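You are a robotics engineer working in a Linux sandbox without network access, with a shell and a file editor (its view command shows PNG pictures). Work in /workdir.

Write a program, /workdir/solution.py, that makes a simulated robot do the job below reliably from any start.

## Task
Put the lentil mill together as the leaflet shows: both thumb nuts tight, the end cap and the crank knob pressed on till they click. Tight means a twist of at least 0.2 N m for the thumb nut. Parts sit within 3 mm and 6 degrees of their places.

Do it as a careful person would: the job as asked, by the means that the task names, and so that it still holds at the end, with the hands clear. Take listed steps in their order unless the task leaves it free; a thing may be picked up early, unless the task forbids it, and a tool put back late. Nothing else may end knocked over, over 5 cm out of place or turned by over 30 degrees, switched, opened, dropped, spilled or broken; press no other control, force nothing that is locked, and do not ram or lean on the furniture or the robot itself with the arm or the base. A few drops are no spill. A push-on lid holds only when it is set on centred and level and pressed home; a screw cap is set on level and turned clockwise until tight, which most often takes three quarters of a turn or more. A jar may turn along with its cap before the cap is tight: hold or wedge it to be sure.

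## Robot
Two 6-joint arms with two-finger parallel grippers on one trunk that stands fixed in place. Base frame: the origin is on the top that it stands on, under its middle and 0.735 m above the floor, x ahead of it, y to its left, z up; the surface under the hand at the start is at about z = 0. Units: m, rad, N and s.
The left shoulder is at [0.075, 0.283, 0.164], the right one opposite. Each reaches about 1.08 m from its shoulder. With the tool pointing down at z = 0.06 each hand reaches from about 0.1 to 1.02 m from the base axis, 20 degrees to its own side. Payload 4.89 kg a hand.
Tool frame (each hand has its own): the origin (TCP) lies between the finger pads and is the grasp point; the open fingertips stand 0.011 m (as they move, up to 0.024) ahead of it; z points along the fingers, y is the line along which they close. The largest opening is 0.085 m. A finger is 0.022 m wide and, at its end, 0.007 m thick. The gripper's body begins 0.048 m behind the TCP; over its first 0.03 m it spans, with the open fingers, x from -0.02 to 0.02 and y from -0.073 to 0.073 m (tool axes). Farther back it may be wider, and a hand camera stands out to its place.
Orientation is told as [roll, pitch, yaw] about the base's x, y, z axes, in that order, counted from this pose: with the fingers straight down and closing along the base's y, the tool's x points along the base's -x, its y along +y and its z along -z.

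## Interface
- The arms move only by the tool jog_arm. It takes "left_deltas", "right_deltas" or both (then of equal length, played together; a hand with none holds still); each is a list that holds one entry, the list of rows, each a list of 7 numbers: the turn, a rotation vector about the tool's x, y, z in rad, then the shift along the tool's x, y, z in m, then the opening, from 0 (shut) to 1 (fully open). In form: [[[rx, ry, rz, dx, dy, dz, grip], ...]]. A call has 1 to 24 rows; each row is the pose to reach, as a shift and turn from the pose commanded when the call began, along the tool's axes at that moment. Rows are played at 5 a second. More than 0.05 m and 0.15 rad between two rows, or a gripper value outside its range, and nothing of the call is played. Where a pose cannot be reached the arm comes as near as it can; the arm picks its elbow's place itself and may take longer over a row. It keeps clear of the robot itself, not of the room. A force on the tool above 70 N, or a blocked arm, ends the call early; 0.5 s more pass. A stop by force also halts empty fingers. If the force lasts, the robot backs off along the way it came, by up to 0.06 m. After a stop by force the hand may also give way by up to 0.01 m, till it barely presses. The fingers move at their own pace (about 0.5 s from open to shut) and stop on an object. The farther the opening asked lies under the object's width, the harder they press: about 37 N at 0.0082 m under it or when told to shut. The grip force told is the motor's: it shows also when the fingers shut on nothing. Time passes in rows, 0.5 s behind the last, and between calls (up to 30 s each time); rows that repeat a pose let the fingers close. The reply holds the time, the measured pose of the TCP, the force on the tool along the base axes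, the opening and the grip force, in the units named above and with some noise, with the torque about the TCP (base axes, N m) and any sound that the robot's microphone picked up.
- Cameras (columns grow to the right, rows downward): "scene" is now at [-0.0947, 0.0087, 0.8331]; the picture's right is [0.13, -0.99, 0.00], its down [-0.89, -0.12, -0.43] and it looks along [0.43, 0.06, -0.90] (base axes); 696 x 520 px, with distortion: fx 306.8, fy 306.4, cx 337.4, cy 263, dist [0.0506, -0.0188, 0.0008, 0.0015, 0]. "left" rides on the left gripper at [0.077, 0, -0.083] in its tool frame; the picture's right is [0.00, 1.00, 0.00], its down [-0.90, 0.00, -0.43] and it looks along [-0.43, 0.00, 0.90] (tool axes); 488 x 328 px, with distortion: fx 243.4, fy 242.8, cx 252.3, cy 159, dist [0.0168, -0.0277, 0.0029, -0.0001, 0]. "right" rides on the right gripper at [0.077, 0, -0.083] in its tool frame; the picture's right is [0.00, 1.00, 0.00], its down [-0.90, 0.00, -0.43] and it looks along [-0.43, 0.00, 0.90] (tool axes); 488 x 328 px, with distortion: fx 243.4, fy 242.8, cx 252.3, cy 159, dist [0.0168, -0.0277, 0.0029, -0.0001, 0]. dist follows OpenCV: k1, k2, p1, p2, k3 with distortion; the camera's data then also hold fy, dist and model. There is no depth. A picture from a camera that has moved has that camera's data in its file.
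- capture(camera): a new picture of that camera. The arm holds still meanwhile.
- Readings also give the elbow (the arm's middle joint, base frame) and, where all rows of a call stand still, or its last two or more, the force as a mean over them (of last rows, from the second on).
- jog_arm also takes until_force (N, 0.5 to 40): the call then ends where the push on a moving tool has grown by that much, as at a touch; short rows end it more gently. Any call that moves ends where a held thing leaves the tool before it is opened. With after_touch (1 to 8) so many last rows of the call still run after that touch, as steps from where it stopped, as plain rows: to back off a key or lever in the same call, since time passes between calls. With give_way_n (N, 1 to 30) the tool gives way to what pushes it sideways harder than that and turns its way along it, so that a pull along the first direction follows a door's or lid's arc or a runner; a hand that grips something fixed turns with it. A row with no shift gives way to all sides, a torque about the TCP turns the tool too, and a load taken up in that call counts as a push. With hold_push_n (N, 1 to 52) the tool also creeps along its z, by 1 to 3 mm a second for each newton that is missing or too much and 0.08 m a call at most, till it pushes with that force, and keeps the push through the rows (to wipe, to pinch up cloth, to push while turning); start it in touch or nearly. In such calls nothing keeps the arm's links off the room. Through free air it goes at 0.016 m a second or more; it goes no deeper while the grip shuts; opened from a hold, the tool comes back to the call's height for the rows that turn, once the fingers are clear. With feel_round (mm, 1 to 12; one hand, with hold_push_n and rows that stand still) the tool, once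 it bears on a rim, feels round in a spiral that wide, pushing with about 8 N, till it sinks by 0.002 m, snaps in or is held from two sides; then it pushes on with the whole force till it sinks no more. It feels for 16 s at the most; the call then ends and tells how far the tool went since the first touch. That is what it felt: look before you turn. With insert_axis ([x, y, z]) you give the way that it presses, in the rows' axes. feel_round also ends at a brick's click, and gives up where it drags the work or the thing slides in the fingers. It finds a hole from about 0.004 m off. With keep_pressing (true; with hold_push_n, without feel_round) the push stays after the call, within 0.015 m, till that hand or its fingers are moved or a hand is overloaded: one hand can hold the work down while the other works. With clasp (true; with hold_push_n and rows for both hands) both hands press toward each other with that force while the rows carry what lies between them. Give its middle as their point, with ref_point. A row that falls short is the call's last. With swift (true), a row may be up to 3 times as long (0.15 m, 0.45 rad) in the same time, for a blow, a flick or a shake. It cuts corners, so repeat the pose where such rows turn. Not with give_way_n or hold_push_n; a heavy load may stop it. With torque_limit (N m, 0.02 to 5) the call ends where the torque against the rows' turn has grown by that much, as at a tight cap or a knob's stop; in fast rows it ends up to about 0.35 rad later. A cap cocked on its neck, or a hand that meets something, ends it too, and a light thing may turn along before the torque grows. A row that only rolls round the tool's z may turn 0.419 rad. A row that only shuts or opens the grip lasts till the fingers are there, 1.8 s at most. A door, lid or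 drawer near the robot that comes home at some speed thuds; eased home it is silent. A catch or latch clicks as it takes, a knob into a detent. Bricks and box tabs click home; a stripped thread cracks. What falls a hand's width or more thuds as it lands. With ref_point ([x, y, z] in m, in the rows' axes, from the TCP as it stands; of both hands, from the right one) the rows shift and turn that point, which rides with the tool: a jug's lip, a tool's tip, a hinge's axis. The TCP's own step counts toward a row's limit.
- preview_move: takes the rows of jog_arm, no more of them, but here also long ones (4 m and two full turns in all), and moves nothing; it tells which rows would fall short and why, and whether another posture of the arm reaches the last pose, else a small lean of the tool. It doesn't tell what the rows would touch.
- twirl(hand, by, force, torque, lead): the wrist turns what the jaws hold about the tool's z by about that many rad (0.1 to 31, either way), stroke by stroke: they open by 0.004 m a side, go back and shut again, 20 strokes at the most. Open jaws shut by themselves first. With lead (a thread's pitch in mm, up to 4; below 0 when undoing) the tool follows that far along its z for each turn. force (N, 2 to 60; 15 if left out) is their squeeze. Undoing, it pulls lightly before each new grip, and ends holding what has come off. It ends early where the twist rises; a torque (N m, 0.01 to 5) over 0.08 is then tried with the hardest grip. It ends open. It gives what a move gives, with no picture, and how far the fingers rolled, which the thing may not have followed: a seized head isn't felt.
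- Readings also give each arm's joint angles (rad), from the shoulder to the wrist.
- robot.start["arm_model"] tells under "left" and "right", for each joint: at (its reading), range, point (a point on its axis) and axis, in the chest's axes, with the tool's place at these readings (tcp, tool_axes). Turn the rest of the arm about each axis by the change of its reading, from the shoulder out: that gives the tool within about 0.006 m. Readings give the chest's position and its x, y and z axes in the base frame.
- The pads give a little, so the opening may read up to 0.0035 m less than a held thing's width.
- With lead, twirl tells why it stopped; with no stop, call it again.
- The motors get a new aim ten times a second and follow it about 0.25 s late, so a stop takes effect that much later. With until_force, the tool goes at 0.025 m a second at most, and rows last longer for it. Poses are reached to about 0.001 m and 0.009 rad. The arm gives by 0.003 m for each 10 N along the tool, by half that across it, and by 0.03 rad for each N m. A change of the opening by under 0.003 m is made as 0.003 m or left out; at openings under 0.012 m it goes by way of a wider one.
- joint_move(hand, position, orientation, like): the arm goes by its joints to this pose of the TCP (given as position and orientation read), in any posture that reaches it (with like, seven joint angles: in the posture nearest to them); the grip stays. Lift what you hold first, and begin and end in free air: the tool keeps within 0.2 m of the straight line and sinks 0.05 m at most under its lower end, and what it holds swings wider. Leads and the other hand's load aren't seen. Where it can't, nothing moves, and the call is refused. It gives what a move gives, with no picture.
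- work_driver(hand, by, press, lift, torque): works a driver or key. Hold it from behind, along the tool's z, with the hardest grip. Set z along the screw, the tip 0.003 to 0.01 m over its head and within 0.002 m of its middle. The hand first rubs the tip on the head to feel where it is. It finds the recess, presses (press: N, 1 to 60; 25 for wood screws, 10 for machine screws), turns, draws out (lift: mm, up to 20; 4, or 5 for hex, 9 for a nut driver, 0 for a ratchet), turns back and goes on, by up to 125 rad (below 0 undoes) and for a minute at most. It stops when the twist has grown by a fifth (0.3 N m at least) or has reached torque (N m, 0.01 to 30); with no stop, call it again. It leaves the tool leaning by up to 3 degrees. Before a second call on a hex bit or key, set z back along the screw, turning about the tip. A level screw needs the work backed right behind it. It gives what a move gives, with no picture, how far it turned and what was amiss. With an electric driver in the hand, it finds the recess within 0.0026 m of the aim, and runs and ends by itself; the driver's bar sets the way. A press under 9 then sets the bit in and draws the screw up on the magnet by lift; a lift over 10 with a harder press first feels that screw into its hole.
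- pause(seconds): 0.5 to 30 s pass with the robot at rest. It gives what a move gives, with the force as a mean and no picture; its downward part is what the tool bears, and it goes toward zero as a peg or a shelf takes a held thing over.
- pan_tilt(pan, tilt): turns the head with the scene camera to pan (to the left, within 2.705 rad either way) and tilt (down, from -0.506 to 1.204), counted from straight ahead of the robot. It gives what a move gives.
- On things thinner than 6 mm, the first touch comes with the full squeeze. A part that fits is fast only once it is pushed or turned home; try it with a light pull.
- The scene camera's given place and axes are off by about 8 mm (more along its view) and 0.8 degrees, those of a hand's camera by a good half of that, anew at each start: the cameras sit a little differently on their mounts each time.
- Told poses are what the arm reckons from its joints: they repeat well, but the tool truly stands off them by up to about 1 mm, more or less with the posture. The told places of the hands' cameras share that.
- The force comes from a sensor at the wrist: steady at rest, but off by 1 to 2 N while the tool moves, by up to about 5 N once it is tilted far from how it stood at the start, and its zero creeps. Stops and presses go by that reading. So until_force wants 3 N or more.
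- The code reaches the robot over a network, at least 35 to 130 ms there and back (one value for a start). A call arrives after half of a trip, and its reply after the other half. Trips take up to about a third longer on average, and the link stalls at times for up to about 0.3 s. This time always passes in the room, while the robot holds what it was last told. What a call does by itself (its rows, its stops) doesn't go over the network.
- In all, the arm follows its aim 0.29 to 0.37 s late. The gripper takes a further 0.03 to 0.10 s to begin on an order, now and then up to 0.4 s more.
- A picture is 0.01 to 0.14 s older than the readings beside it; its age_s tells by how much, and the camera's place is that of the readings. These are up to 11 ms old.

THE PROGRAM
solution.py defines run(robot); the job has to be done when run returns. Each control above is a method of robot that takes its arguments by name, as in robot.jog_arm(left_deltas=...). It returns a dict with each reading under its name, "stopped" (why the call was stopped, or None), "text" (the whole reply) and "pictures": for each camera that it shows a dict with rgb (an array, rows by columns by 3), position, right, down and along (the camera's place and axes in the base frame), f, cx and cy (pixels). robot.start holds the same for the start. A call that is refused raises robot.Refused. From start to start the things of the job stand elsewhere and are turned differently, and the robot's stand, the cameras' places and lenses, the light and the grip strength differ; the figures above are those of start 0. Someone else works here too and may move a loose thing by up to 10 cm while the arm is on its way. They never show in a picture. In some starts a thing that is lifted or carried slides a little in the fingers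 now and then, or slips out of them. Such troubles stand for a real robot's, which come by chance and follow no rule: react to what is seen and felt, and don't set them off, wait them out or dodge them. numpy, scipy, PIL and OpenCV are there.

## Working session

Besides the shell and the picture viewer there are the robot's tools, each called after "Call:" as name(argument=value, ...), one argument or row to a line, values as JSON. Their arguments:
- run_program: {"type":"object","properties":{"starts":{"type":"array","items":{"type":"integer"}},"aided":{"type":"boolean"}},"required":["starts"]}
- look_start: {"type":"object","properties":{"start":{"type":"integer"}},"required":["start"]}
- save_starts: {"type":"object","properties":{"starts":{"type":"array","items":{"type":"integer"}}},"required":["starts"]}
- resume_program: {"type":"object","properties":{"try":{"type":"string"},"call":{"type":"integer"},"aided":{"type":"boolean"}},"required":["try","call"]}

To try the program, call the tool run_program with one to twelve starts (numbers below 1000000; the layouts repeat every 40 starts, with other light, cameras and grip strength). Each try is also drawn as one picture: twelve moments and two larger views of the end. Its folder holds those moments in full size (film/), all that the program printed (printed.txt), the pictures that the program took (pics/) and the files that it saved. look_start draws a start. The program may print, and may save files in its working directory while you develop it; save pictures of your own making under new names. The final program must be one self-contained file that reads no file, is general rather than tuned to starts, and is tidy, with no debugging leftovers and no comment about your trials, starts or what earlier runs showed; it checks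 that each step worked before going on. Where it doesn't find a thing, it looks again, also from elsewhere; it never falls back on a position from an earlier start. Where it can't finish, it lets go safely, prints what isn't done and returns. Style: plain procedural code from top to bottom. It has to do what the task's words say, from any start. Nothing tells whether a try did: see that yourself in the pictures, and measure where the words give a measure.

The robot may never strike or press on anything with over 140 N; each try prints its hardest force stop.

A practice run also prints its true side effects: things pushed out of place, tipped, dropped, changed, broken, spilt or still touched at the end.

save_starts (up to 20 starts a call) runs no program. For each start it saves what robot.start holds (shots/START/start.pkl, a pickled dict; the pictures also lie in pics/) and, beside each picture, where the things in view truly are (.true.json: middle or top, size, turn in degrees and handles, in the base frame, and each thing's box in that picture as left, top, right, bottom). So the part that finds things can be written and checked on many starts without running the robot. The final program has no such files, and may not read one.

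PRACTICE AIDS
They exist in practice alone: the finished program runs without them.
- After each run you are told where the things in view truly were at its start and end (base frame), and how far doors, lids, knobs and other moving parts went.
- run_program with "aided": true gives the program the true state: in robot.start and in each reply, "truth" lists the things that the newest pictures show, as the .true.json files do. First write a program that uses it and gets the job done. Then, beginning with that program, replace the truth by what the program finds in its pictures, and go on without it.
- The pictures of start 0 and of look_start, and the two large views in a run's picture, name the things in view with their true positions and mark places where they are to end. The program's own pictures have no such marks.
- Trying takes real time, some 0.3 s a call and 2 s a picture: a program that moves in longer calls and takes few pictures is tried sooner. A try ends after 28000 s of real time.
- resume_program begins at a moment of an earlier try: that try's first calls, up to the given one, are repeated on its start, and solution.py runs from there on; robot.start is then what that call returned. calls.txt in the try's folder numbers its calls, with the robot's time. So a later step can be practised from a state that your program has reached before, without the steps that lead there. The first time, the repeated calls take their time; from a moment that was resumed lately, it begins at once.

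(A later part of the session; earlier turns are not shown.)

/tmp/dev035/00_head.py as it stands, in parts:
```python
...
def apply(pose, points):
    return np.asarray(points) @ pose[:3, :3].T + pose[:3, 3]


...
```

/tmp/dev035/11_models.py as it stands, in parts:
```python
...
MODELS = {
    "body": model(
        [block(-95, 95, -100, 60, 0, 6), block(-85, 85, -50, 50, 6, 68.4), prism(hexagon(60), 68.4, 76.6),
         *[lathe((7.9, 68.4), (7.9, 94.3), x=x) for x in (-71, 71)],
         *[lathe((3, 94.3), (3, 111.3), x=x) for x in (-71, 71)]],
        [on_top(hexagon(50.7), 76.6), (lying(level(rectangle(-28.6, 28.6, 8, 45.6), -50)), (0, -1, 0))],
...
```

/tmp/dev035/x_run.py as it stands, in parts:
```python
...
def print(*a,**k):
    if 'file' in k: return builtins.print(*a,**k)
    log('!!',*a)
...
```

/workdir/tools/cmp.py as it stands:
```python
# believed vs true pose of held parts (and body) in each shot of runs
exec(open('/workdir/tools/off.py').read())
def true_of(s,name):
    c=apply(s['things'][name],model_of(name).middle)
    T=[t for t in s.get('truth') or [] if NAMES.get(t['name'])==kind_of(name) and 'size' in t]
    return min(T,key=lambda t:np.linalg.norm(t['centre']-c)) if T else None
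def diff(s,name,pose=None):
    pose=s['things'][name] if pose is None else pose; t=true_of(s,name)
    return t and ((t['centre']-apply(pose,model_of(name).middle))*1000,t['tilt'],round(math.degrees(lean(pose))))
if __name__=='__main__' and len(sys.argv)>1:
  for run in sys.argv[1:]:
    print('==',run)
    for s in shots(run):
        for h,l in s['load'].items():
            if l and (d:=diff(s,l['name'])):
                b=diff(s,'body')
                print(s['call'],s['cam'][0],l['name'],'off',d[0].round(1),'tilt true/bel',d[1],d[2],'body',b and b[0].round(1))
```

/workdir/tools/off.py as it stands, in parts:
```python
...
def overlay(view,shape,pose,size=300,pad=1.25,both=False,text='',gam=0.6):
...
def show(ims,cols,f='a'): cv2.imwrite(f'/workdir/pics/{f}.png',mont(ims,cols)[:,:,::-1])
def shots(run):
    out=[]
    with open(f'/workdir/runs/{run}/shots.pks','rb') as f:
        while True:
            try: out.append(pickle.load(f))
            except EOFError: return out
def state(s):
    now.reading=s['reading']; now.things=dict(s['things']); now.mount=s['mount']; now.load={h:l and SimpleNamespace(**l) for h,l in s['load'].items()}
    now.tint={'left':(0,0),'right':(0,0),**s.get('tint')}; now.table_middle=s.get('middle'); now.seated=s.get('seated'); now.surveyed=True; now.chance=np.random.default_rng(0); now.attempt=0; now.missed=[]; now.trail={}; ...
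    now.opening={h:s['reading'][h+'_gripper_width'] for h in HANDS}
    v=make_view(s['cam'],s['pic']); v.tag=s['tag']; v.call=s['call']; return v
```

```bash
cd /workdir; cat dev/25_world.py dev/50_grasp.py
```

```text
# ---------------------------------------------------------------------------------------------
# Clearance from the room and from the things on the table
# ---------------------------------------------------------------------------------------------

TABLE_WIDTH, BACK_WALL, BOARD_TOP = 1.38, 0.76, 0.01


def bound_gap(points, half, is_round):
    """The distance of points from a box or an upright cylinder that is centred on the origin."""
    if is_round:
        outside = np.stack([np.hypot(points[..., 0], points[..., 1]) - half[0], np.abs(points[..., 2]) - half[2]], -1)
    else:
        outside = np.abs(points) - half
    return np.linalg.norm(np.maximum(outside, 0), axis=-1) + np.minimum(outside.max(axis=-1), 0)


def thing_gap(spheres, name, pose):
    """The least gap between each row of spheres and one thing, told exactly up to 5 cm."""
    shape = model_of(name)
    points = apply(inverse(pose), spheres[..., :3])
    near = np.linalg.norm(points - shape.middle, axis=-1) - spheres[..., 3] < shape.radius + 0.05
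    gap = np.full(near.shape, 0.05)
    if near.any():
        points, radii = points[near], spheres[..., 3][near]
        gaps = []
        for bound, planes in zip(shape.bounds, np.split(shape.planes, shape.plane_starts[1:])):
            rough = bound_gap(points - bound[0], *bound[1:]) - radii
            close = rough < (0.05 if len(planes) < 9 else 0.006)
            exact = (points[close] @ planes[:, :3].T + planes[:, 3]).max(axis=1) - radii[close]
            rough[close] = np.maximum(rough[close], exact)
            gaps.append(rough)
        gap[near] = np.min(gaps, axis=0)
    return gap.min(axis=1)


def room_gap(spheres, skip=()):
    """The least gap between each row of spheres and the table, the walls and the things."""
    x, y, z, radius = np.moveaxis(spheres, -1, 0)
    walls = np.minimum(BACK_WALL - x, max(0.53, now.table_middle + TABLE_WIDTH / 2 + 0.01) - y)
    gaps = [(np.minimum(z, walls) - radius).min(axis=1, initial=0.05)]
    low, high = (spheres[..., :3] - spheres[..., 3:]).min(axis=(0, 1)), (spheres[..., :3] + spheres[..., 3:]).max(axis=(0, 1))
    for name, pose in now.things.items():
        corners = apply(pose, model_of(name).corners)
        if name not in skip and np.maximum(corners.min(axis=0) - high, low - corners.max(axis=0)).max() < 0.05:
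            gaps.append(thing_gap(spheres, name, pose))
    if not now.surveyed:
        gaps.append(thing_gap(spheres, "clutter", np.eye(4)))
    return np.min(gaps, axis=0)


def things_at(points, depth):
    """The names of the things in which one of the points lies deeper than depth."""
    spheres = np.c_[points, np.zeros(len(points))][None]
    return [name for name, pose in now.things.items() if thing_gap(spheres, name, pose)[0] < -depth]


def off_edge(board, points):
    """How far points lie outside the edge of a board, seen from above."""
    return (np.abs(apply(inverse(now.things[board]), points)) - model_of(board).bounds[0][1])[:, :2].max(axis=1)


def boards():
    return [name for name in now.things if kind_of(name) == "board"]


def load_spheres(name):
    """Points all over a part, as spheres without a radius."""
    shape = model_of(name)
    points = shape.points[::max(1, len(shape.points) // 120)]
    return np.c_[points, np.zeros(len(points))]


def hovering(name, pose):
    """How far a part at this pose is from resting on something; below 0 if it is sunk in the table or a board.

    Near a board's edge both the board and the table will do.
    """
    corners = apply(pose, model_of(name).corners)
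    outside = np.min([off_edge(board, corners) for board in boards()], axis=0)
    least, most = ((corners[:, 2] - BOARD_TOP * (outside < margin)).min() for margin in (0.004, -0.004))
    if least > 0.012:
        least = min(least, room_gap(placed(pose[None], load_spheres(name)), [name])[0])
    return min(max(0.0, least), most)


def arm_gap(hand, poses, skip=()):
    """How much room the arm behind the gripper has to spare at each pose; -1 if out of reach."""
    joints, fits = joints_for(hand, poses)
    gap = np.full(len(poses), -1.0)
    if fits.any():
        links = np.concatenate(arm_spheres(hand, joints[fits])[1:], axis=1)
        gap[fits] = np.minimum(robot_gap(hand, joints[fits], poses[fits]), room_gap(links, skip) - 0.015)
    return gap


def hand_gap(poses, opening, skip=()):
    return room_gap(placed(poses, hand_spheres(opening)), skip)


def gaps_at(hand, poses):
    """For each pose, the least gap of the hand with its load, and the room that the arm has to spare."""
    load = now.load[hand]
    skip = [load.name] if load else []
    gap = hand_gap(poses, load.width if load else now.opening[hand], skip)
    if load:
        gap = np.minimum(gap, room_gap(placed(poses @ load.in_hand, load_spheres(load.name)), skip))
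    return np.c_[gap, arm_gap(hand, poses, skip)]


def is_free(hand, pose, gap=0.012):
    return (gaps_at(hand, pose[None]) > [gap, 0.002]).all()


# ---------------------------------------------------------------------------------------------
# Choosing grasps
# ---------------------------------------------------------------------------------------------

APPROACH = 0.045
LIFTS = [shift(z=0.012), shift(z=0.04)]


def jaw_opening(width):
    return min(FULL_OPENING, width + 0.014)


@functools.cache
def grasps_of(kind):
    """All ways to hold a kind of part: the tool's poses in its frame, the widths, and costs.

    The cost grows as the pads cover less of the part's sides.
    """
    grasps = []
    for number, spot in enumerate(MODELS[kind].grips):
        u, v = np.meshgrid(*(np.linspace(-half, half, 15) for half in spot.half))
        touches = np.c_[u.ravel(), np.zeros(u.size), v.ravel()]
        tip = fingertip(spot.width)
        spheres = [hand_spheres(spot.width), hand_spheres(jaw_opening(spot.width))]
        for tilt, depth, aside in itertools.product(spot.tilts, (-2, -0.5, 1, 2.5, 4, 6, 9, 13), (-7, -3.5, 0, 3.5, 7)):
            local = turn("y", math.radians(tilt)) @ DOWN @ shift(x=aside * MM, z=depth * MM - tip)
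            on_pad = apply(inverse(local), touches)
            on_pad = on_pad[(np.abs(on_pad[:, 0]) < 0.0095) & (on_pad[:, 2] < tip - 0.0005) & (on_pad[:, 2] > tip - 0.03)]
            reach = 3.5 * np.linalg.norm(on_pad.std(axis=0)) if len(on_pad) > 1 else 0
            if reach < 0.004:
                continue
            tools = spot.frames @ local
            free = np.min([thing_gap(placed(tools @ shift(x=x, z=-back), spheres[back > 0]), kind, np.eye(4))
                           for x, back in ((-0.002, 0), (0.002, 0), (0, 0.001), (0, 0.015))], axis=0) > -0.0008
            cost = 0.012 / min(reach, 0.016) + abs(on_pad[:, 0].mean()) / 0.015 + number
            grasps += [(tool, spot.width, cost) for tool in tools[free]]
    return tuple(map(np.array, zip(*grasps)))


def clearance_cost(hand, name, poses, width, moves):
    """What it costs to close or open the hand at these poses; infinite where it does not fit.

    The empty hand comes and goes along its own axis; with the part it makes the moves.
    """
    cost, keep, least = np.full(len(poses), np.inf), np.arange(len(poses)), np.full(len(poses), 0.004)
    stations = [(np.eye(4), back, jaw_opening(width)) for back in (0, 0.015, APPROACH)]
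    for move, back, opening in [(np.eye(4), 0, width), *stations, *[(move, 0, width) for move in moves]]:
        if len(keep):
            trial = move @ poses[keep] @ shift(z=-back)
            least = np.minimum(least, hand_gap(trial, opening, [name]))
            good = least > 0.0012
            if back == APPROACH or opening == width:
                spare = arm_gap(hand, trial[good], [name])
                least[good] = np.minimum(least[good], 0.0006 + spare / 4)
                good[good] = spare > 0.003
            keep, least = keep[good], least[good]
    cost[keep] = 0.001 / least - 0.25
    return cost


def posture_cost(hand, poses, width):
    """Low for a tool that points down with the wrist in mid range; infinite if it is in the table."""
    cost, spheres = np.full(len(poses), np.inf), hand_spheres(width)
    keep = np.flatnonzero(poses[:, 2, 2] < 0.1)
    for outer in (spheres[spheres[:, 3] == 0], spheres[spheres[:, 3] > 0.005]):
        keep = keep[(poses[keep, 2, :3] @ outer[:, :3].T + poses[keep, 2, 3:] - outer[:, 3]).min(axis=1) > 0.0012]
    joints, fits = joints_for(hand, poses[keep])
    cost[keep] = 0.5 * (1 + poses[keep, 2, 2]) + 0.08 * joints[:, 5] ** 2 + 0.3 * (joints[:, 4] - math.pi / 2) ** 2
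    cost[keep[~fits]] = np.inf
    return cost


def best_stance(hand, name, poses, tools, widths, moves):
    """For each grasp, the least that it costs at any of these poses of the part, and that pose."""
    least, which = np.full(len(tools), np.inf), np.zeros(len(tools), int)
    for width in np.unique(widths):
        alike_wide = np.flatnonzero(widths == width)
        for some in np.array_split(alike_wide, math.ceil(len(alike_wide) / 250)):
            rough = np.array([posture_cost(hand, pose @ tools[some], width) for pose in poses])
            for row, cost in zip(np.argsort(rough, axis=0), np.sort(rough, axis=0)):
                hopeful = cost < least[some] - 0.1
                if not hopeful.any():
                    break
                numbers, row = some[hopeful], row[hopeful]
                cost = cost[hopeful] + clearance_cost(hand, name, poses[row] @ tools[numbers], width, moves)
                better = cost < least[numbers]
                least[numbers[better]], which[numbers[better]] = cost[better], row[better]
    return least, poses[which]


def holds_on(hand, name, pose):
    """Those grasps by which a hand can take a part up from a pose, the best ones first."""
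    tools, widths, costs = grasps_of(kind_of(name))
    cost, stances = best_stance(hand, name, alike(name, pose), tools, widths, LIFTS)
    cost += costs + 2 * whim(len(cost))
    order = np.argsort(cost)[:np.isfinite(cost).sum()]
    return inverse(pose) @ stances[order] @ tools[order], widths[order], cost[order]


def choose_grasp(hand, name, holds, goals, moves):
    """The best of the holds that takes a part to one of the goals, with that goal; or None.

    The moves are changes of pose, in the base frame, that the part must be free to make from its goal.
    """
    best = None
    for first in range(0, len(holds[0]) if len(goals) else 0, 100):
        tools, widths, costs = (column[first:first + 100] for column in holds)
        if best and best.cost < costs[0] + 0.2:
            break
        cost, stances = best_stance(hand, name, goals, tools, widths, moves)
        k = (cost + costs).argmin()
        if cost[k] + costs[k] < (best.cost if best else np.inf):
            best = SimpleNamespace(hand=hand, tool=tools[k], width=widths[k], cost=cost[k] + costs[k], goal=stances[k])
    return best
```

```bash
cd /workdir; cat > /tmp/a.py <<'E'
exec(open('/workdir/tools/cmp.py').read().split("if __name__")[0])
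np.set_printoptions(precision=4)
S=shots('035_start42')
for i,s in enumerate(S):
    if s['call'] in (137,145):
        v=state(s); p=s['things']['spindle']
        print(s['call'],apply(p,MODELS['spindle'].middle),p[:3,2],apply(p,MODELS['spindle'].corners)[:,2].min())
E
python3 /tmp/a.py; sed -n 136,143p runs/035_start42/calls.txt | cut -c1-250;  grep -v '<short> preview' runs/035_start41/log.txt | awk -F'[][ ]' '$2>=125 && $2<=590' | grep -vE '\] (mill|seek cone 0 0.[012]|load|off)' | cut -c1-130 | head -90
```

```text
137 [0.3664 0.2187 0.0074] [ 0.2967 -0.9544 -0.0331] 0.0008460058492319664
145 [0.2861 0.1143 0.1148] [0.0005 0.0018 1.    ] 0.05383055421747311
136 350.5 s jog_arm
137 350.6 s capture
138 352.2 s jog_arm
139 354.5 s jog_arm
140 355.6 s jog_arm
141 356.6 s jog_arm
142 358.5 s jog_arm
143 363.5 s jog_arm
[125 301s] INJECT cone [ 0.33 -0.    0.23]
[126 307s] !! put_on cone: the left arm stopped: a held thing left the tool (injected)
[133 321s] at cone 0.1713 [ 1.04 -0.54 -0.62  0.34 -0.23 -0.31]
[135 325s] at cone 0.1403 [-0.12  0.36  0.15 -0.04  0.01 -0.16]
[139 336s] seek cone 0 0.4917 [0.26 0.16 0.03]
[142 344s] inspect cone 0.5526 0.5526 [ -62.86 -501.29  726.55   12.83   19.16   -2.93]
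[144 349s] inspect cone 0.282 0.5527 0.0357 [-0.49 -0.25 -8.72  0.74  0.08  0.  ]
[146 355s] inspect cone 0.1527 0.04058 0.2372 [-176.5   744.07  111.27  -18.64    1.1     2.16]
[151 369s] seek cone 0.07 0.5041 [0.33 0.06 0.09]
[154 379s] inspect cone 0.3678 0.3678 [-196.39    0.78   22.06    4.5    -3.79   -0.32]
[156 383s] inspect cone 0.2549 0.3761 0.1323 [   3.89   -2.21 -120.03    1.      0.64    0.  ]
[158 389s] inspect cone 0.2488 0.15 0.3605 [  2.04  10.7  774.62  -0.17  -0.03  -0.01]
[161 396s] seek cone 0 0.5416 [0.24 0.17 0.03]
[164 404s] inspect cone 0.4093 0.4093 [  2.78 -52.17 193.65  17.54 -37.67  -0.06]
[166 409s] inspect cone 0.2893 0.4494 0.1128 [ 0.09 -1.2  15.69 -5.14 -3.35  0.  ]
[168 417s] inspect cone 0.2019 0.01189 0.4674 [1498.48  133.39  343.46    1.08  -28.53  -10.75]
[171 428s] seek cone 0 0.5524 [ 0.32 -0.2   0.03]
[174 436s] inspect cone 0.5175 0.5175 [  17.3  -618.17  -93.41    4.79   43.92   -9.78]
[176 441s] inspect cone 0.2063 0.08253 0.3554 [  1.31 410.16  82.2    4.89 -13.37   6.4 ]
[180 454s] seek cone 0 0.5084 [ 0.44 -0.08  0.02]
[183 466s] inspect cone 0.1828 0.1828 [-2983.74  -222.29   555.04    -3.26   -15.17    28.87]
[186 473s] seek cone 0 0.5311 [ 0.45 -0.19  0.03]
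[189 480s] inspect cone 0.4733 0.4733 [  -4.66  -70.3  -415.18    8.95   34.56   -1.47]
[191 484s] inspect cone 0.2948 0.1642 0.4244 [-28.38 205.38  67.1    6.45   9.02   1.22]
[193 490s] inspect cone 0.2022 0.4363 0.04416 [  8.73 -10.34 189.8   -0.96   0.73   0.03]
[196 501s] seek cone 0 0.547 [0.24 0.17 0.03]
[199 510s] inspect cone 0.5246 0.5246 [ -14.53  -49.12 -416.95    8.9    37.84   -1.09]
[201 515s] inspect cone 0.3469 0.1556 0.4708 [ 11.93 123.83 419.86   0.55   1.75   2.14]
[203 523s] inspect cone 0.3299 0.5005 0.1475 [ -0.24  -1.24 793.7    1.66   0.08   0.01]
[205 530s] inspect cone 0.2719 0.5249 0.01657 [-195.1  -126.38  -24.65  -14.29  -14.9    -2.5 ]
[209 543s] seek cone 0 0.5673 [ 0.31 -0.2   0.03]
[212 550s] inspect cone 0.4288 0.4288 [-196.99 -228.17  249.56   11.84   14.2    -5.64]
[214 555s] inspect cone 0.2096 0.07025 0.3896 [ 119.67  376.51 -976.59   24.71   21.31    5.9 ]
[218 568s] seek cone 0 0.5525 [0.39 0.09 0.02]
[221 575s] inspect cone 0.3617 0.3617 [-32.29 -24.22 126.36   1.58   3.38  -0.91]
[223 580s] inspect cone 0.2142 0.3191 0.1395 [   0.64    0.88 -614.47    2.64    2.57   -0.02]
[228 595s] seek cone 0 0.5075 [ 0.25 -0.55  0.01]
[232 602s] inspect cone 0.5015 0.5015 [-2546.52  1584.53   770.68    25.2     24.14    17.09]
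[236 611s] inspect cone 0.2773 0.3933 0.09726 [  -0.29    2.54 -517.04    1.48   -3.25    0.03]
[239 617s] inspect cone 0.3154 0.4237 0.2115 [ 67.22 362.61  86.18 -11.12   0.61  11.09]
[241 623s] inspect cone 0.2903 0.4727 0.05987 [ -99.71 -175.71  426.45   10.05   22.22   -0.27]
[245 637s] seek cone 0 0.5217 [0.4  0.08 0.02]
[248 644s] inspect cone 0.2135 0.2135 [-2438.2    762.96 -1187.2    -25.39    -7.95    61.67]
[252 649s] seek cone 0 0.4428 [0.06 0.06 0.01]
[256 658s] inspect cone 0.2274 0.2274 [ 101.7  -125.84  435.9    19.62   16.63   23.83]
[262 672s] seek cone 0 0.4125 [ 0.33 -0.54  0.01]
[265 679s] inspect cone 0.42 0.42 [-2366.17  1792.72   347.7      3.54    -5.05    17.18]
[267 684s] inspect cone 0.2422 0.06534 0.5146 [2009.67 -997.89 1057.94   -4.68   40.55   63.75]
[270 691s] seek cone 0 0.5647 [ 0.25 -0.55  0.01]
[274 701s] inspect cone 0.4997 0.4997 [-3081.15   158.02   211.21    -2.66    23.05     8.97]
[276 705s] inspect cone 0.3424 0.2722 0.3986 [  -9.46  -14.98 -202.17    3.87   -0.97    0.06]
[278 712s] inspect cone 0.191 0.0519 0.2674 [2571.99  386.7  1238.53  -15.52   42.85   19.66]
[284 729s] seek cone 0 0.5642 [0.23 0.44 0.03]
[288 738s] inspect cone 0.5155 0.5155 [-140.85 -588.08  548.46   12.9    37.15   -3.77]
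[291 743s] inspect cone 0.2086 0.02087 0.4882 [ 119.4   742.53 -769.74  -23.93  -39.65    8.12]
[296 755s] seek cone 0 0.5383 [0.41 0.45 0.03]
[299 761s] inspect cone 0.257 0.257 [-3073.28  -322.82  -358.99    -6.02    34.94     0.57]
[301 765s] inspect cone 0.2481 0.01202 0.5615 [2802.3  -736.5  -793.79   11.44   50.57    6.37]
[305 778s] seek cone 0 0.567 [ 0.32 -0.47  0.03]
[308 784s] inspect cone 0.4233 0.4233 [-23.75 -72.42 -10.43   1.35  -3.15  -1.6 ]
[310 790s] inspect cone 0.2682 0.04712 0.4904 [105.41 515.32 307.79   6.99   3.09   6.03]
[313 797s] inspect cone 0.2528 0.4843 0.03804 [   0.18   -0.3  -557.84    0.13    2.3    -0.02]
[316 803s] inspect cone 0.2315 0.4452 0.0425 [ -17.59 -504.68  455.45   14.55  -45.79   -3.83]
[321 817s] seek cone 0 0.5702 [0.41 0.45 0.02]
[325 824s] inspect cone 0.5176 0.5176 [ 28.95  74.46 516.91  -1.41  -6.37   1.34]
[327 828s] inspect cone 0.2179 0.3593 0.05899 [  -7.24    9.59 -515.32   29.07   27.72   -0.17]
[331 841s] seek cone 0 0.5836 [ 0.3  -0.48  0.03]
[334 847s] inspect cone 0.6273 0.6273 [   1.84 -156.93  465.84   -0.79    0.45   -2.65]
[336 852s] inspect cone 0.3304 0.5653 0.1123 [  0.76   0.37 223.29   5.12   1.02  -0.  ]
[338 859s] inspect cone 0.2625 0.4783 0.0628 [ -45.81 -393.68 -722.63    8.54    0.37   -3.14]
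[340 865s] inspect cone 0.1891 0.3127 0.0504 [-1140.65   602.02   189.8      4.34     3.35    13.84]
[344 871s] seek cone 0 0.4789 [ 0.3  -0.65  0.01]
[348 879s] inspect cone 0.3449 0.3449 [-170.67  409.87   69.35  -14.81  -23.14  -11.62]
[350 884s] inspect cone 0.2054 0.1715 0.2292 [-3094.46   394.82  -246.22     1.68    -3.51    24.12]
[350 884s] !! put_on cone: the cone is not to be found
[354 896s] at cone 0.1623 [-0.59  1.31  1.16 -0.01 -0.35 -0.11]
[356 900s] at cone 0.1731 [ 1.18  1.46 -2.26 -1.06  0.47 -0.55]
[358 904s] at cone 0.1626 [ 0.59 -0.63  0.19 -0.87 -0.36  1.16]
[362 914s] inspect cone 0.4824 0.4824 [ 307.23 -330.32 -628.22    4.77    8.49   13.48]
[367 928s] inspect cone 0.3002 0.503 0.07976 [   0.84   -0.2  -129.68    1.37   -2.17    0.01]
[372 944s] inspect cone 0.2578 0.401 0.06181 [-2555.65   -19.03   138.24    -0.32    -2.19    15.8 ]
[377 959s] inspect cone 0.1977 0.04225 0.4339 [2671.19 -705.9  1427.74  -12.75  -13.37   30.4 ]
[382 974s] seek cone 0 0.5267 [ 0.47 -0.41  0.02]
[386 989s] inspect cone 0.4392 0.4392 [166.04 965.31  60.36   5.64  -6.29  17.59]
[388 994s] inspect cone 0.3099 0.05824 0.5111 [-306.93 -789.69  274.66   15.15    7.29   -5.71]
[390 1001s] inspect cone 0.3173 0.4822 0.05054 [  0.81   1.39 518.93   1.49   3.27  -0.02]
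[392 1008s] inspect cone 0.3169 0.4609 0.08599 [  339.02   711.37 -1149.53   -15.1     -5.2     10.46]
[395 1016s] seek cone 0 0.523 [ 0.24 -0.48  0.03]
[400 1029s] inspect cone 0.531 0.531 [-2362.19  -404.18 -1392.17   -11.87    19.74    68.43]
[403 1034s] inspect cone 0.3677 0.583 0.1527 [2891.55  -47.9    82.73   13.53    5.69    8.89]
```

```bash
cd /workdir; cat > /tmp/a.py <<'E'
exec(open('/workdir/tools/cmp.py').read().split("if __name__")[0])
np.set_printoptions(precision=3)
S=shots('035_start41'); ims=[]; last=None
for i,s in enumerate(S):
    if 126<=s['call']<=560:
        t=[(t['centre'],t['yaw'],t['tilt']) for t in s['truth'] if t['name']=='grinding cone']
        if t and t!=last: print(s['call'],t); last=t
        if s['call'] in (133,135,139,142,144,151,154,156,161):
            v=state(s); p=S[i+1]['things'].get('cone',s['things'].get('cone'))
            ims.append(overlay(v,MODELS['cone'],p,size=340,pad=4,text=str(s['call'])))
print([s['call'] for s in S if 126<=s['call']<=560 and any(t['name']=='grinding cone' for t in s['truth'])])
show(ims,3)
E
python3 /tmp/a.py; cat dev/42_search.py
```

```text
133 [([0.333, 0.037, 0.088], 108.0, 53)]
[133, 135, 139, 142, 144, 146, 151, 154, 156, 158, 161, 164, 166, 168, 171, 174, 176, 180, 183, 186, 189, 191, 193, 196, 199, 201, 203, 205, 209, 212, 214, 218, 221, 223, 228, 232, 236, 239, 241, 245, 248, 252, 256, 262, 265, 267, 270, 274, 276, 278, 284, 288, 291, 296, 299, 301, 305, 308, 310, 313, 316, 321, 325, 327, 331, 334, 336, 338, 340, 344, 348, 350, 354, 356, 358, 362, 367, 372, 377, 382, 386, 388, 390, 392, 395, 400, 403, 406, 414, 419, 421, 424, 427, 431, 434, 436, 440, 443, 445, 447, 449, 454, 458, 460, 463, 466, 468, 470, 472, 475, 479, 482, 485, 490, 494, 497, 500, 504, 507, 509, 512, 515, 517, 519, 523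, 526, 528, 531, 534, 536, 538, 540, 543, 547, 549, 554]
# ---------------------------------------------------------------------------------------------
# Searching pictures for things
# ---------------------------------------------------------------------------------------------

DIRECTIONS = 8
UNSEEN = 0.2

# The colours of things, as the ranges of three logarithms: how much redder and how much bluer than
# the table they are, and how much brighter than what lies round them.
RED = [(0.4, 3), (-0.1, 0.7), (-4, 4)]
BRASS = [(-0.25, 0.45), (-3, -0.3), (-4, 4)]
WOOD = [(-0.12, 0.22), (-0.42, -0.09), (-4, 4)]
WHITE = [(-0.28, -0.08), (0.17, 0.4), (-0.5, 4)]
BLACK = [(-0.42, -0.1), (0.2, 0.5), (-4, -0.9)]
DULL_STEEL = [(-0.5, 0.08), (-0.08, 0.5), (-4, -0.25)]
SHINY_STEEL = [(-0.27, -0.04), (0.1, 0.36), (-4, 4)]
GREY = [(-0.3, -0.11), (0.17, 0.4), (-4, 4)]
GREEN = [(-3, -0.27), (-0.3, 0.18), (-0.8, 4)]
COLOURS = {"hopper": [RED], "nut": [BRASS], "sleeve": [BRASS], "drawer": [WOOD], "knob": [WOOD], "cap": [WHITE],
           "crank": [BLACK], "spindle": [SHINY_STEEL], "cone": [DULL_STEEL, SHINY_STEEL],
           "ring": [DULL_STEEL, SHINY_STEEL], "stripe": [GREEN], "linen": [GREY]}


def colour_map(view, kind):
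    """How well each pixel has the colour of a kind of thing, from 0 to 1."""
    if kind not in view.matches:
        red, green, blue = np.moveaxis(np.log(cv2.blur(view.colour, (3, 3)) + 8), -1, 0)
        around = cv2.resize(cv2.medianBlur(view.colour[::4, ::4, 1].astype(np.uint8), 27), tuple(view.size))
        hues = np.dstack([red - green, blue - green, green - np.log(around + 8.0)]) - [*now.tint[view.camera], 0]
        misses = [((np.maximum(0, np.maximum(low - hues, hues - high)) / [0.05, 0.05, 0.12]) ** 2).sum(axis=2)
                  for low, high in map(np.transpose, COLOURS.get(kind, [[(-9, 9)] * 3]))]
        view.matches[kind] = np.exp(-np.min(misses, axis=0)).astype(np.float32)
        if kind == "spindle":
            view.matches[kind][rims(view)] *= 0.15
        if kind in ("cap", "spindle", "cone", "ring"):
            view.matches[kind][cloth(view)] *= 0.1
    return view.matches[kind]


def cloth(view):
    """A mask of the grey that joins on to green stripes: a napkin, whose folds look much like small parts."""
    stripes, linen = ((colour_map(view, kind) > 0.6) & (view.colour[..., 1] > 30) for kind in ("stripe", "linen"))
    stripes &= cv2.blur(stripes.astype(np.float32), (15, 15)) > 0.08
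    return ndimage.binary_dilation(stripes, np.ones((3, 3)), 36, stripes | linen)


def rims(view):
    """A mask of the mill's plate and of the edges of table and boards, which look much like a lying spindle."""
    whole, mask = MODELS["board"].solids[0], silhouette(view, MODELS["body"].solids[:1], now.things["body"])
    for board in boards():
        outer, top = (silhouette(view, [solid], now.things[board]).astype(np.uint8) for solid in (whole, whole[4:]))
        mask |= cv2.dilate(outer, np.ones((5, 5))) > cv2.erode(top, np.ones((5, 5)))
    edges = [block(x, x + 100, y - 20, y + 20, 0, 1) * MM
             for x in range(-100, 800, 100) for y in np.array([-0.5, 0.5]) * TABLE_WIDTH / MM]
    return mask | silhouette(view, edges, shift(y=now.table_middle))


def silhouette(view, solids, pose):
    """A mask of the pixels that convex solids at a pose cover."""
    mask = np.zeros(view.colour.shape[:2], np.uint8)
    for corners in solids:
        points = apply(inverse(camera_pose(view)) @ pose, corners)
        points = (points[:, None] + (points[None] - points[:, None]) / 2).reshape(-1, 3) if len(points) < 9 else points
        points = points[points[:, 2] > 0.01]
        if len(points) > 2:
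            cv2.fillConvexPoly(mask, cv2.convexHull(to_pixels(view, points).round().astype(np.int32)), 1)
    return mask > 0


def covered(view, names):
    """A mask of the pixels that show the robot or one of the named things."""
    coarse = np.stack(np.meshgrid(*(np.arange(1.5, size, 4) for size in view.size)), axis=-1)
    lines = sight_lines(view, coarse.reshape(-1, 2))
    reach = view.told[2, 3] / np.maximum(0.3, -lines @ view.told[2, :3])
    mask = behind_robot(view, lines * reach[:, None]).reshape(coarse.shape[:2]).astype(np.uint8)
    mask = cv2.resize(mask, tuple(view.size), interpolation=cv2.INTER_NEAREST)
    for name in names:
        mask |= silhouette(view, model_of(name).solids, now.things[name])
    return cv2.dilate(mask, np.ones((3, 3))) > 0


def clue_maps(view, kind, level, hidden):
    """Maps (0 to 255) of the picture shrunk by level: one for each direction of edges, then the colour's."""
    def shrunk(image):
        height, width = np.array(image.shape[:2]) // level
        return cv2.resize(image[:height * level, :width * level], (width, height), interpolation=cv2.INTER_AREA)

    slopes = shading(shrunk(view.colour))
    maps = np.array([edge_strength(*slopes, math.cos(angle), math.sin(angle))[0]
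                     for angle in np.arange(DIRECTIONS) * math.pi / DIRECTIONS] + [shrunk(colour_map(view, kind))])
    maps[:, shrunk(hidden.astype(np.float32)) > 0.3] = UNSEEN
    return (255 * maps).astype(np.uint8)


def edge_direction(runs):
    """Which of the edge maps holds edges that run like these."""
    return np.round(np.arctan2(-runs[..., 0], runs[..., 1]) / math.pi * DIRECTIONS).astype(int) % DIRECTIONS


@functools.cache
def templates(kind, slant, distance, tipped):
    """A thing in each of its rests and turns, as an eye above the x axis sees it at this slant.

    Gives the poses, the upright ones about the thing's middle, and for each the points and tangents
    of its outline and some points inside it.
    Tipped adds the poses in which a round part can lean against something.
    """
    shape = MODELS[kind]
    rests = list(shape.rests)
    if tipped and shape.symmetry >= 6:
        rests += list(turn("y", np.radians([20, 40, 60, 105, 150])))
    eye = distance * np.array([math.sin(slant), 0, math.cos(slant)])
    poses = []
    for rest in rests:
        count = 48 if shape.radius > 0.03 else 24
        turns = np.arange(max(1, count // shape.symmetry) if abs(rest[2, 2]) > 0.999 else count) * 2 * math.pi / count
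        rest = shift(*-apply(rest, shape.middle)) @ rest
        rise = -apply(rest, shape.corners)[:, 2].min() - shape.middle[2]
        poses += list(shift(*eye * rise / eye[2]) @ turn("z", turns) @ rest)
    points, tangents = [], []
    for pose in poses:
        shown = facing(shape, apply(inverse(pose), eye))
        runs = shape.tangents[shown] @ pose[:3, :3].T
        lengths = np.cumsum(np.linalg.norm(np.cross(runs, eye), axis=1) * shape.lengths[shown])
        chosen = np.searchsorted(lengths, (np.arange(48) + 0.5) / 48 * lengths[-1])
        points.append(apply(pose, shape.points[shown[chosen]]))
        tangents.append(runs[chosen])
    return np.array(poses), np.array(points), np.array(tangents), np.array([apply(pose, shape.inside) for pose in poses])


def merit(edges, colour):
    """How well a thing suits, from the shares of its outline and of its area that look right."""
    return edges * np.minimum(1, 0.15 + 1.2 * colour)


def search(kind, view, hidden, wanted, tipped=False, floor=0.0, count=4):
    """The upright poses, and the others, at which a kind of thing suits a picture best, with their scores.

    The picture is gone through tile by tile; wanted(point) tells where the thing's middle may be,
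    and floor at about what height it rests.
    """
    shape, camera = MODELS[kind], camera_pose(view)
    eye, height = camera[:3, 3], floor + shape.middle[2] + 0.005
    usual = (eye[2] - height) / max(0.5, -camera[2, 2])
    grain = min(shape.radius / 16, np.ptp(shape.corners, axis=0).min() / 9)
    level = int(np.clip(round(view.focal[0] * grain / usual), 1, 6))
    tile = int(np.clip(1.2 * usual / shape.middle[2], 6, 16))
    margin = 64
    maps = np.pad(clue_maps(view, kind, level, hidden), ((0, 0), (margin,) * 2, (margin,) * 2),
                  constant_values=round(255 * UNSEEN))
    windows = np.lib.stride_tricks.sliding_window_view(maps, (tile, tile), axis=(1, 2))
    coloured = ndimage.maximum_filter(ndimage.uniform_filter(maps[-1], 3), tile + 12) > 128

    def spot(pixel, z=height):
        line = camera[:3, :3] @ sight_lines(view, (np.array([pixel], float) + 0.5) * level - 0.5)[0]
        return eye + line * (z - eye[2]) / min(line[2], -0.3)

    def mean_over(layer, pixels):
        column, row = np.moveaxis(((pixels + 0.5) / level - 0.5).round().astype(int) - tile // 2 + margin, -1, 0)
        values = windows[layer, np.clip(row, 0, windows.shape[1] - 1), np.clip(column, 0, windows.shape[2] - 1)]
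        return values.sum(axis=1, dtype=np.uint16).reshape(len(pixels), -1) / np.float32(255 * pixels.shape[1])

    found = [[], []]
    for corner in itertools.product(*(range(0, size // level, tile) for size in view.size)):
        centre = np.array(corner) + tile // 2
        if not coloured[centre[1] + margin, centre[0] + margin]:
            continue
        if not (wanted(point := spot(centre)) or wanted(spot(centre, floor + 0.01))):
            continue
        back = eye - point
        frame = shift(*point) @ turn("z", math.atan2(back[1], back[0]))
        slant = round(math.acos(unit(back)[2]) / 0.2) * 0.2
        poses, points, tangents, inside = templates(kind, slant, round(usual, 1), tipped)
        local = inverse(camera) @ frame
        pixels = to_pixels(view, apply(local, points))
        runs = to_pixels(view, apply(local, points + MM * tangents)) - pixels
        scores = merit(mean_over(edge_direction(runs), pixels), mean_over(-1, to_pixels(view, apply(local, inside))))
        upright = poses[:, 2, 2] > 0.999
        for group, members in zip(found, (np.flatnonzero(upright), np.flatnonzero(~upright))):
            for k in members[np.argsort(-scores[members].max(axis=1))[:4]]:
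                step = divmod(scores[k].argmax(), tile)[::-1]
                group.append((scores[k].max(), np.add(corner, step), frame @ poses[k], point))
    best = [[], []]
    for group, kept in zip(found, best):
        for score, pixel, pose, point in sorted(group, key=lambda entry: -entry[0])[:100]:
            pose = shift(*spot(pixel) - point) @ pose
            if len(kept) < count and not any(is_same(kind, pose, other) for _, other in kept):
                kept.append((score, pose))
    return best


def is_same(kind, pose, other, slack=0.008, angle=0.5):
    """Whether two poses of a thing are nearly one, as far as its symmetry lets them be told apart."""
    shape = MODELS[kind]
    if np.linalg.norm(apply(pose, shape.middle) - apply(other, shape.middle)) > slack:
        return False
    traces = (alike(kind, pose)[:, :3, :3] * other[:3, :3]).sum(axis=(1, 2))
    return traces.max() > 1 + 2 * math.cos(angle)
```

View /workdir/pics/a.png

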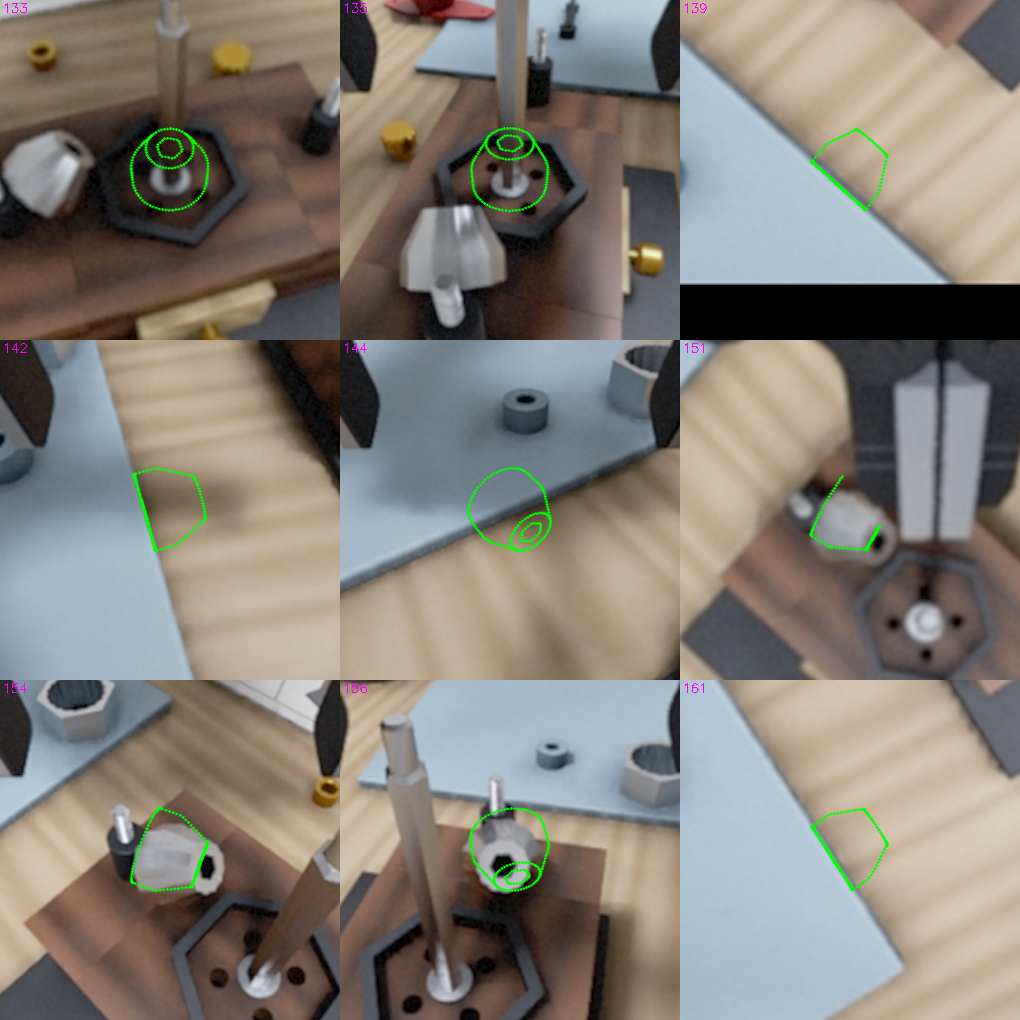

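```bash
cd /workdir; cat > /tmp/a.py <<'E'
exec(open('/workdir/tools/cmp.py').read().split("if __name__")[0])
np.set_printoptions(precision=3)
S=shots('035_start47'); ims=[]; last=None
for i,s in enumerate(S[:-1]):
    if 90<=s['call']:
        t=[(t['centre'],t['yaw'],t['tilt']) for t in s['truth'] if t['name']=='mill spindle']
        p=S[i+1]['things'].get('spindle',s['things'].get('spindle'))
        if t and t!=last: print(s['call'],t); last=t
        if s['call']<215 and p is not None and len(ims)<12 and i%3==0:
            v=state(s)
            ims.append(overlay(v,MODELS['spindle'],p,size=320,pad=1.6,text=str(s['call'])))
show(ims,4)
E
python3 /tmp/a.py; grep -v '<short> preview' runs/035_start47/log.txt | awk -F'[][ ]' '$2>=90 && $2<=240' | grep -vE '\] (mill|load|off)' | cut -c1-60 | paste - - | head -40; grep -h -B2 "no hold" runs/03[1-5]*/log.txt | grep -E "pregrasp|grip" | cut -c1-150
```

```text
97 [([0.349, 0.112, 0.042], 27.0, 50)]
[90 234s] !! put_on spindle: the left arm stopped: a held th	[97 248s] at spindle 0.1853 [10.12  3.86 -0.88 -0.06  0.29 -
[99 252s] at spindle 0.02917 [ 6.17 -3.16 -0.94  0.44  0.   	[104 264s] seek spindle 0 0.2321 [0.34 0.15 0.  ]
[108 288s] seek spindle 0.07 0.1448 [ 0.34 -0.07  0.07]	[111 298s] seek spindle 0 0.2766 [ 0.34  0.15 -0.  ]
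[113 307s] seek spindle 0 0.2978 [0.41 0.05 0.01]	[116 321s] seek spindle 0 0.2314 [ 0.23 -0.06  0.01]
[119 336s] seek spindle 0 0.1838 [0.32 0.1  0.1 ]	[121 343s] seek spindle 0 0.2038 [ 0.34  0.13 -0.  ]
[124 355s] seek spindle 0 0.1611 [0.38 0.09 0.1 ]	[127 366s] seek spindle 0 0.4005 [0.35 0.19 0.03]
[130 376s] inspect spindle 0.406 0.406 [-581.49  -19.64  -78	[132 384s] inspect spindle 0.2292 0.4088 0.07747 [-3100.12  
[135 400s] seek spindle 0 0.2506 [ 0.2  -0.2   0.03]	[140 416s] seek spindle 0 0.5933 [0.4  0.04 0.01]
[144 430s] inspect spindle 0.2918 0.2918 [-2801.02  -122.36 	[146 436s] inspect spindle 0.1916 0.06347 0.3543 [2732.14  1
[149 454s] seek spindle 0 0.2063 [ 0.3  -0.58  0.01]	[151 461s] seek spindle 0 0.1566 [ 0.4  -0.54  0.06]
[156 474s] seek spindle 0 0.1381 [0.33 0.16 0.01]	[160 486s] seek spindle 0 0.3713 [0.74 0.34 0.01]
[164 496s] inspect spindle 0.4456 0.4456 [  13.64   15.99 -1	[167 507s] inspect spindle 0.3135 0.3986 0.2551 [-2551.54  1
[169 518s] inspect spindle 0.2979 0.242 0.352 [ -41.56   -7.	[171 526s] inspect spindle 0.3387 0.3401 0.3374 [  40.26  -2
[174 542s] seek spindle 0 0.2492 [ 0.22 -0.58  0.  ]	[179 555s] seek spindle 0 0.09523 [0.06 0.67 0.  ]
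[183 565s] seek spindle 0 0.1599 [ 0.24 -0.56  0.  ]	[185 571s] seek spindle 0 0.5012 [ 0.72 -0.3   0.04]
[188 581s] inspect spindle 0.4109 0.4109 [-2461.26  1405.28 	[191 589s] inspect spindle 0.4052 0.3951 0.4219 [ 2704.4  -1
[201 618s] shoved spindle [25.49 44.12  0.48]	[205 627s] inspect spindle 0.4151 0.4151 [  -9.86   15.55 -1
[207 633s] inspect spindle 0.4043 0.4033 0.4074 [ 42.31 -69.	[214 661s] shoved spindle [11.51 49.92 -0.52]
[217 665s] inspect spindle 0.4226 0.4226 [-41.41  71.13  -7.	[219 672s] inspect spindle 0.2876 0.3157 0.2438 [  -0.12  -5
[221 680s] inspect spindle 0.3266 0.2221 0.3773 [    7.28   	[223 693s] inspect spindle 0.3345 0.3777 0.2547 [  -1.99  -1
[226 704s] seek spindle 0 0.477 [ 0.74 -0.45  0.01]	[229 713s] inspect spindle 0.4119 0.4119 [ -29.31  -22.23 -9
[231 719s] inspect spindle 0.4122 0.4255 0.3921 [-11.   -20.	[238 748s] shoved spindle [29.53 41.09  0.28]
[137 350s] pregrasp spindle left 0.7505 [ -0.73   6.03 122.37  -0.51   0.55  -1.08] tool [-0.23 -0.03 -0.97] 0.009 3.628
[140 356s] grip 0 29.3
[105 276s] pregrasp drawer right 0.5068 [-10.43   0.19  -6.31  -0.58  -0.21   0.87] tool [-0.37  0.07 -0.93] 0.056 2.098
[108 282s] grip 0.06 36.2
[699 2412s] pregrasp spindle right 0.2104 [10.78 11.89 38.97 -0.86  0.91 -1.15] tool [ 0.67  0.   -0.75] 0.009 2.844
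```

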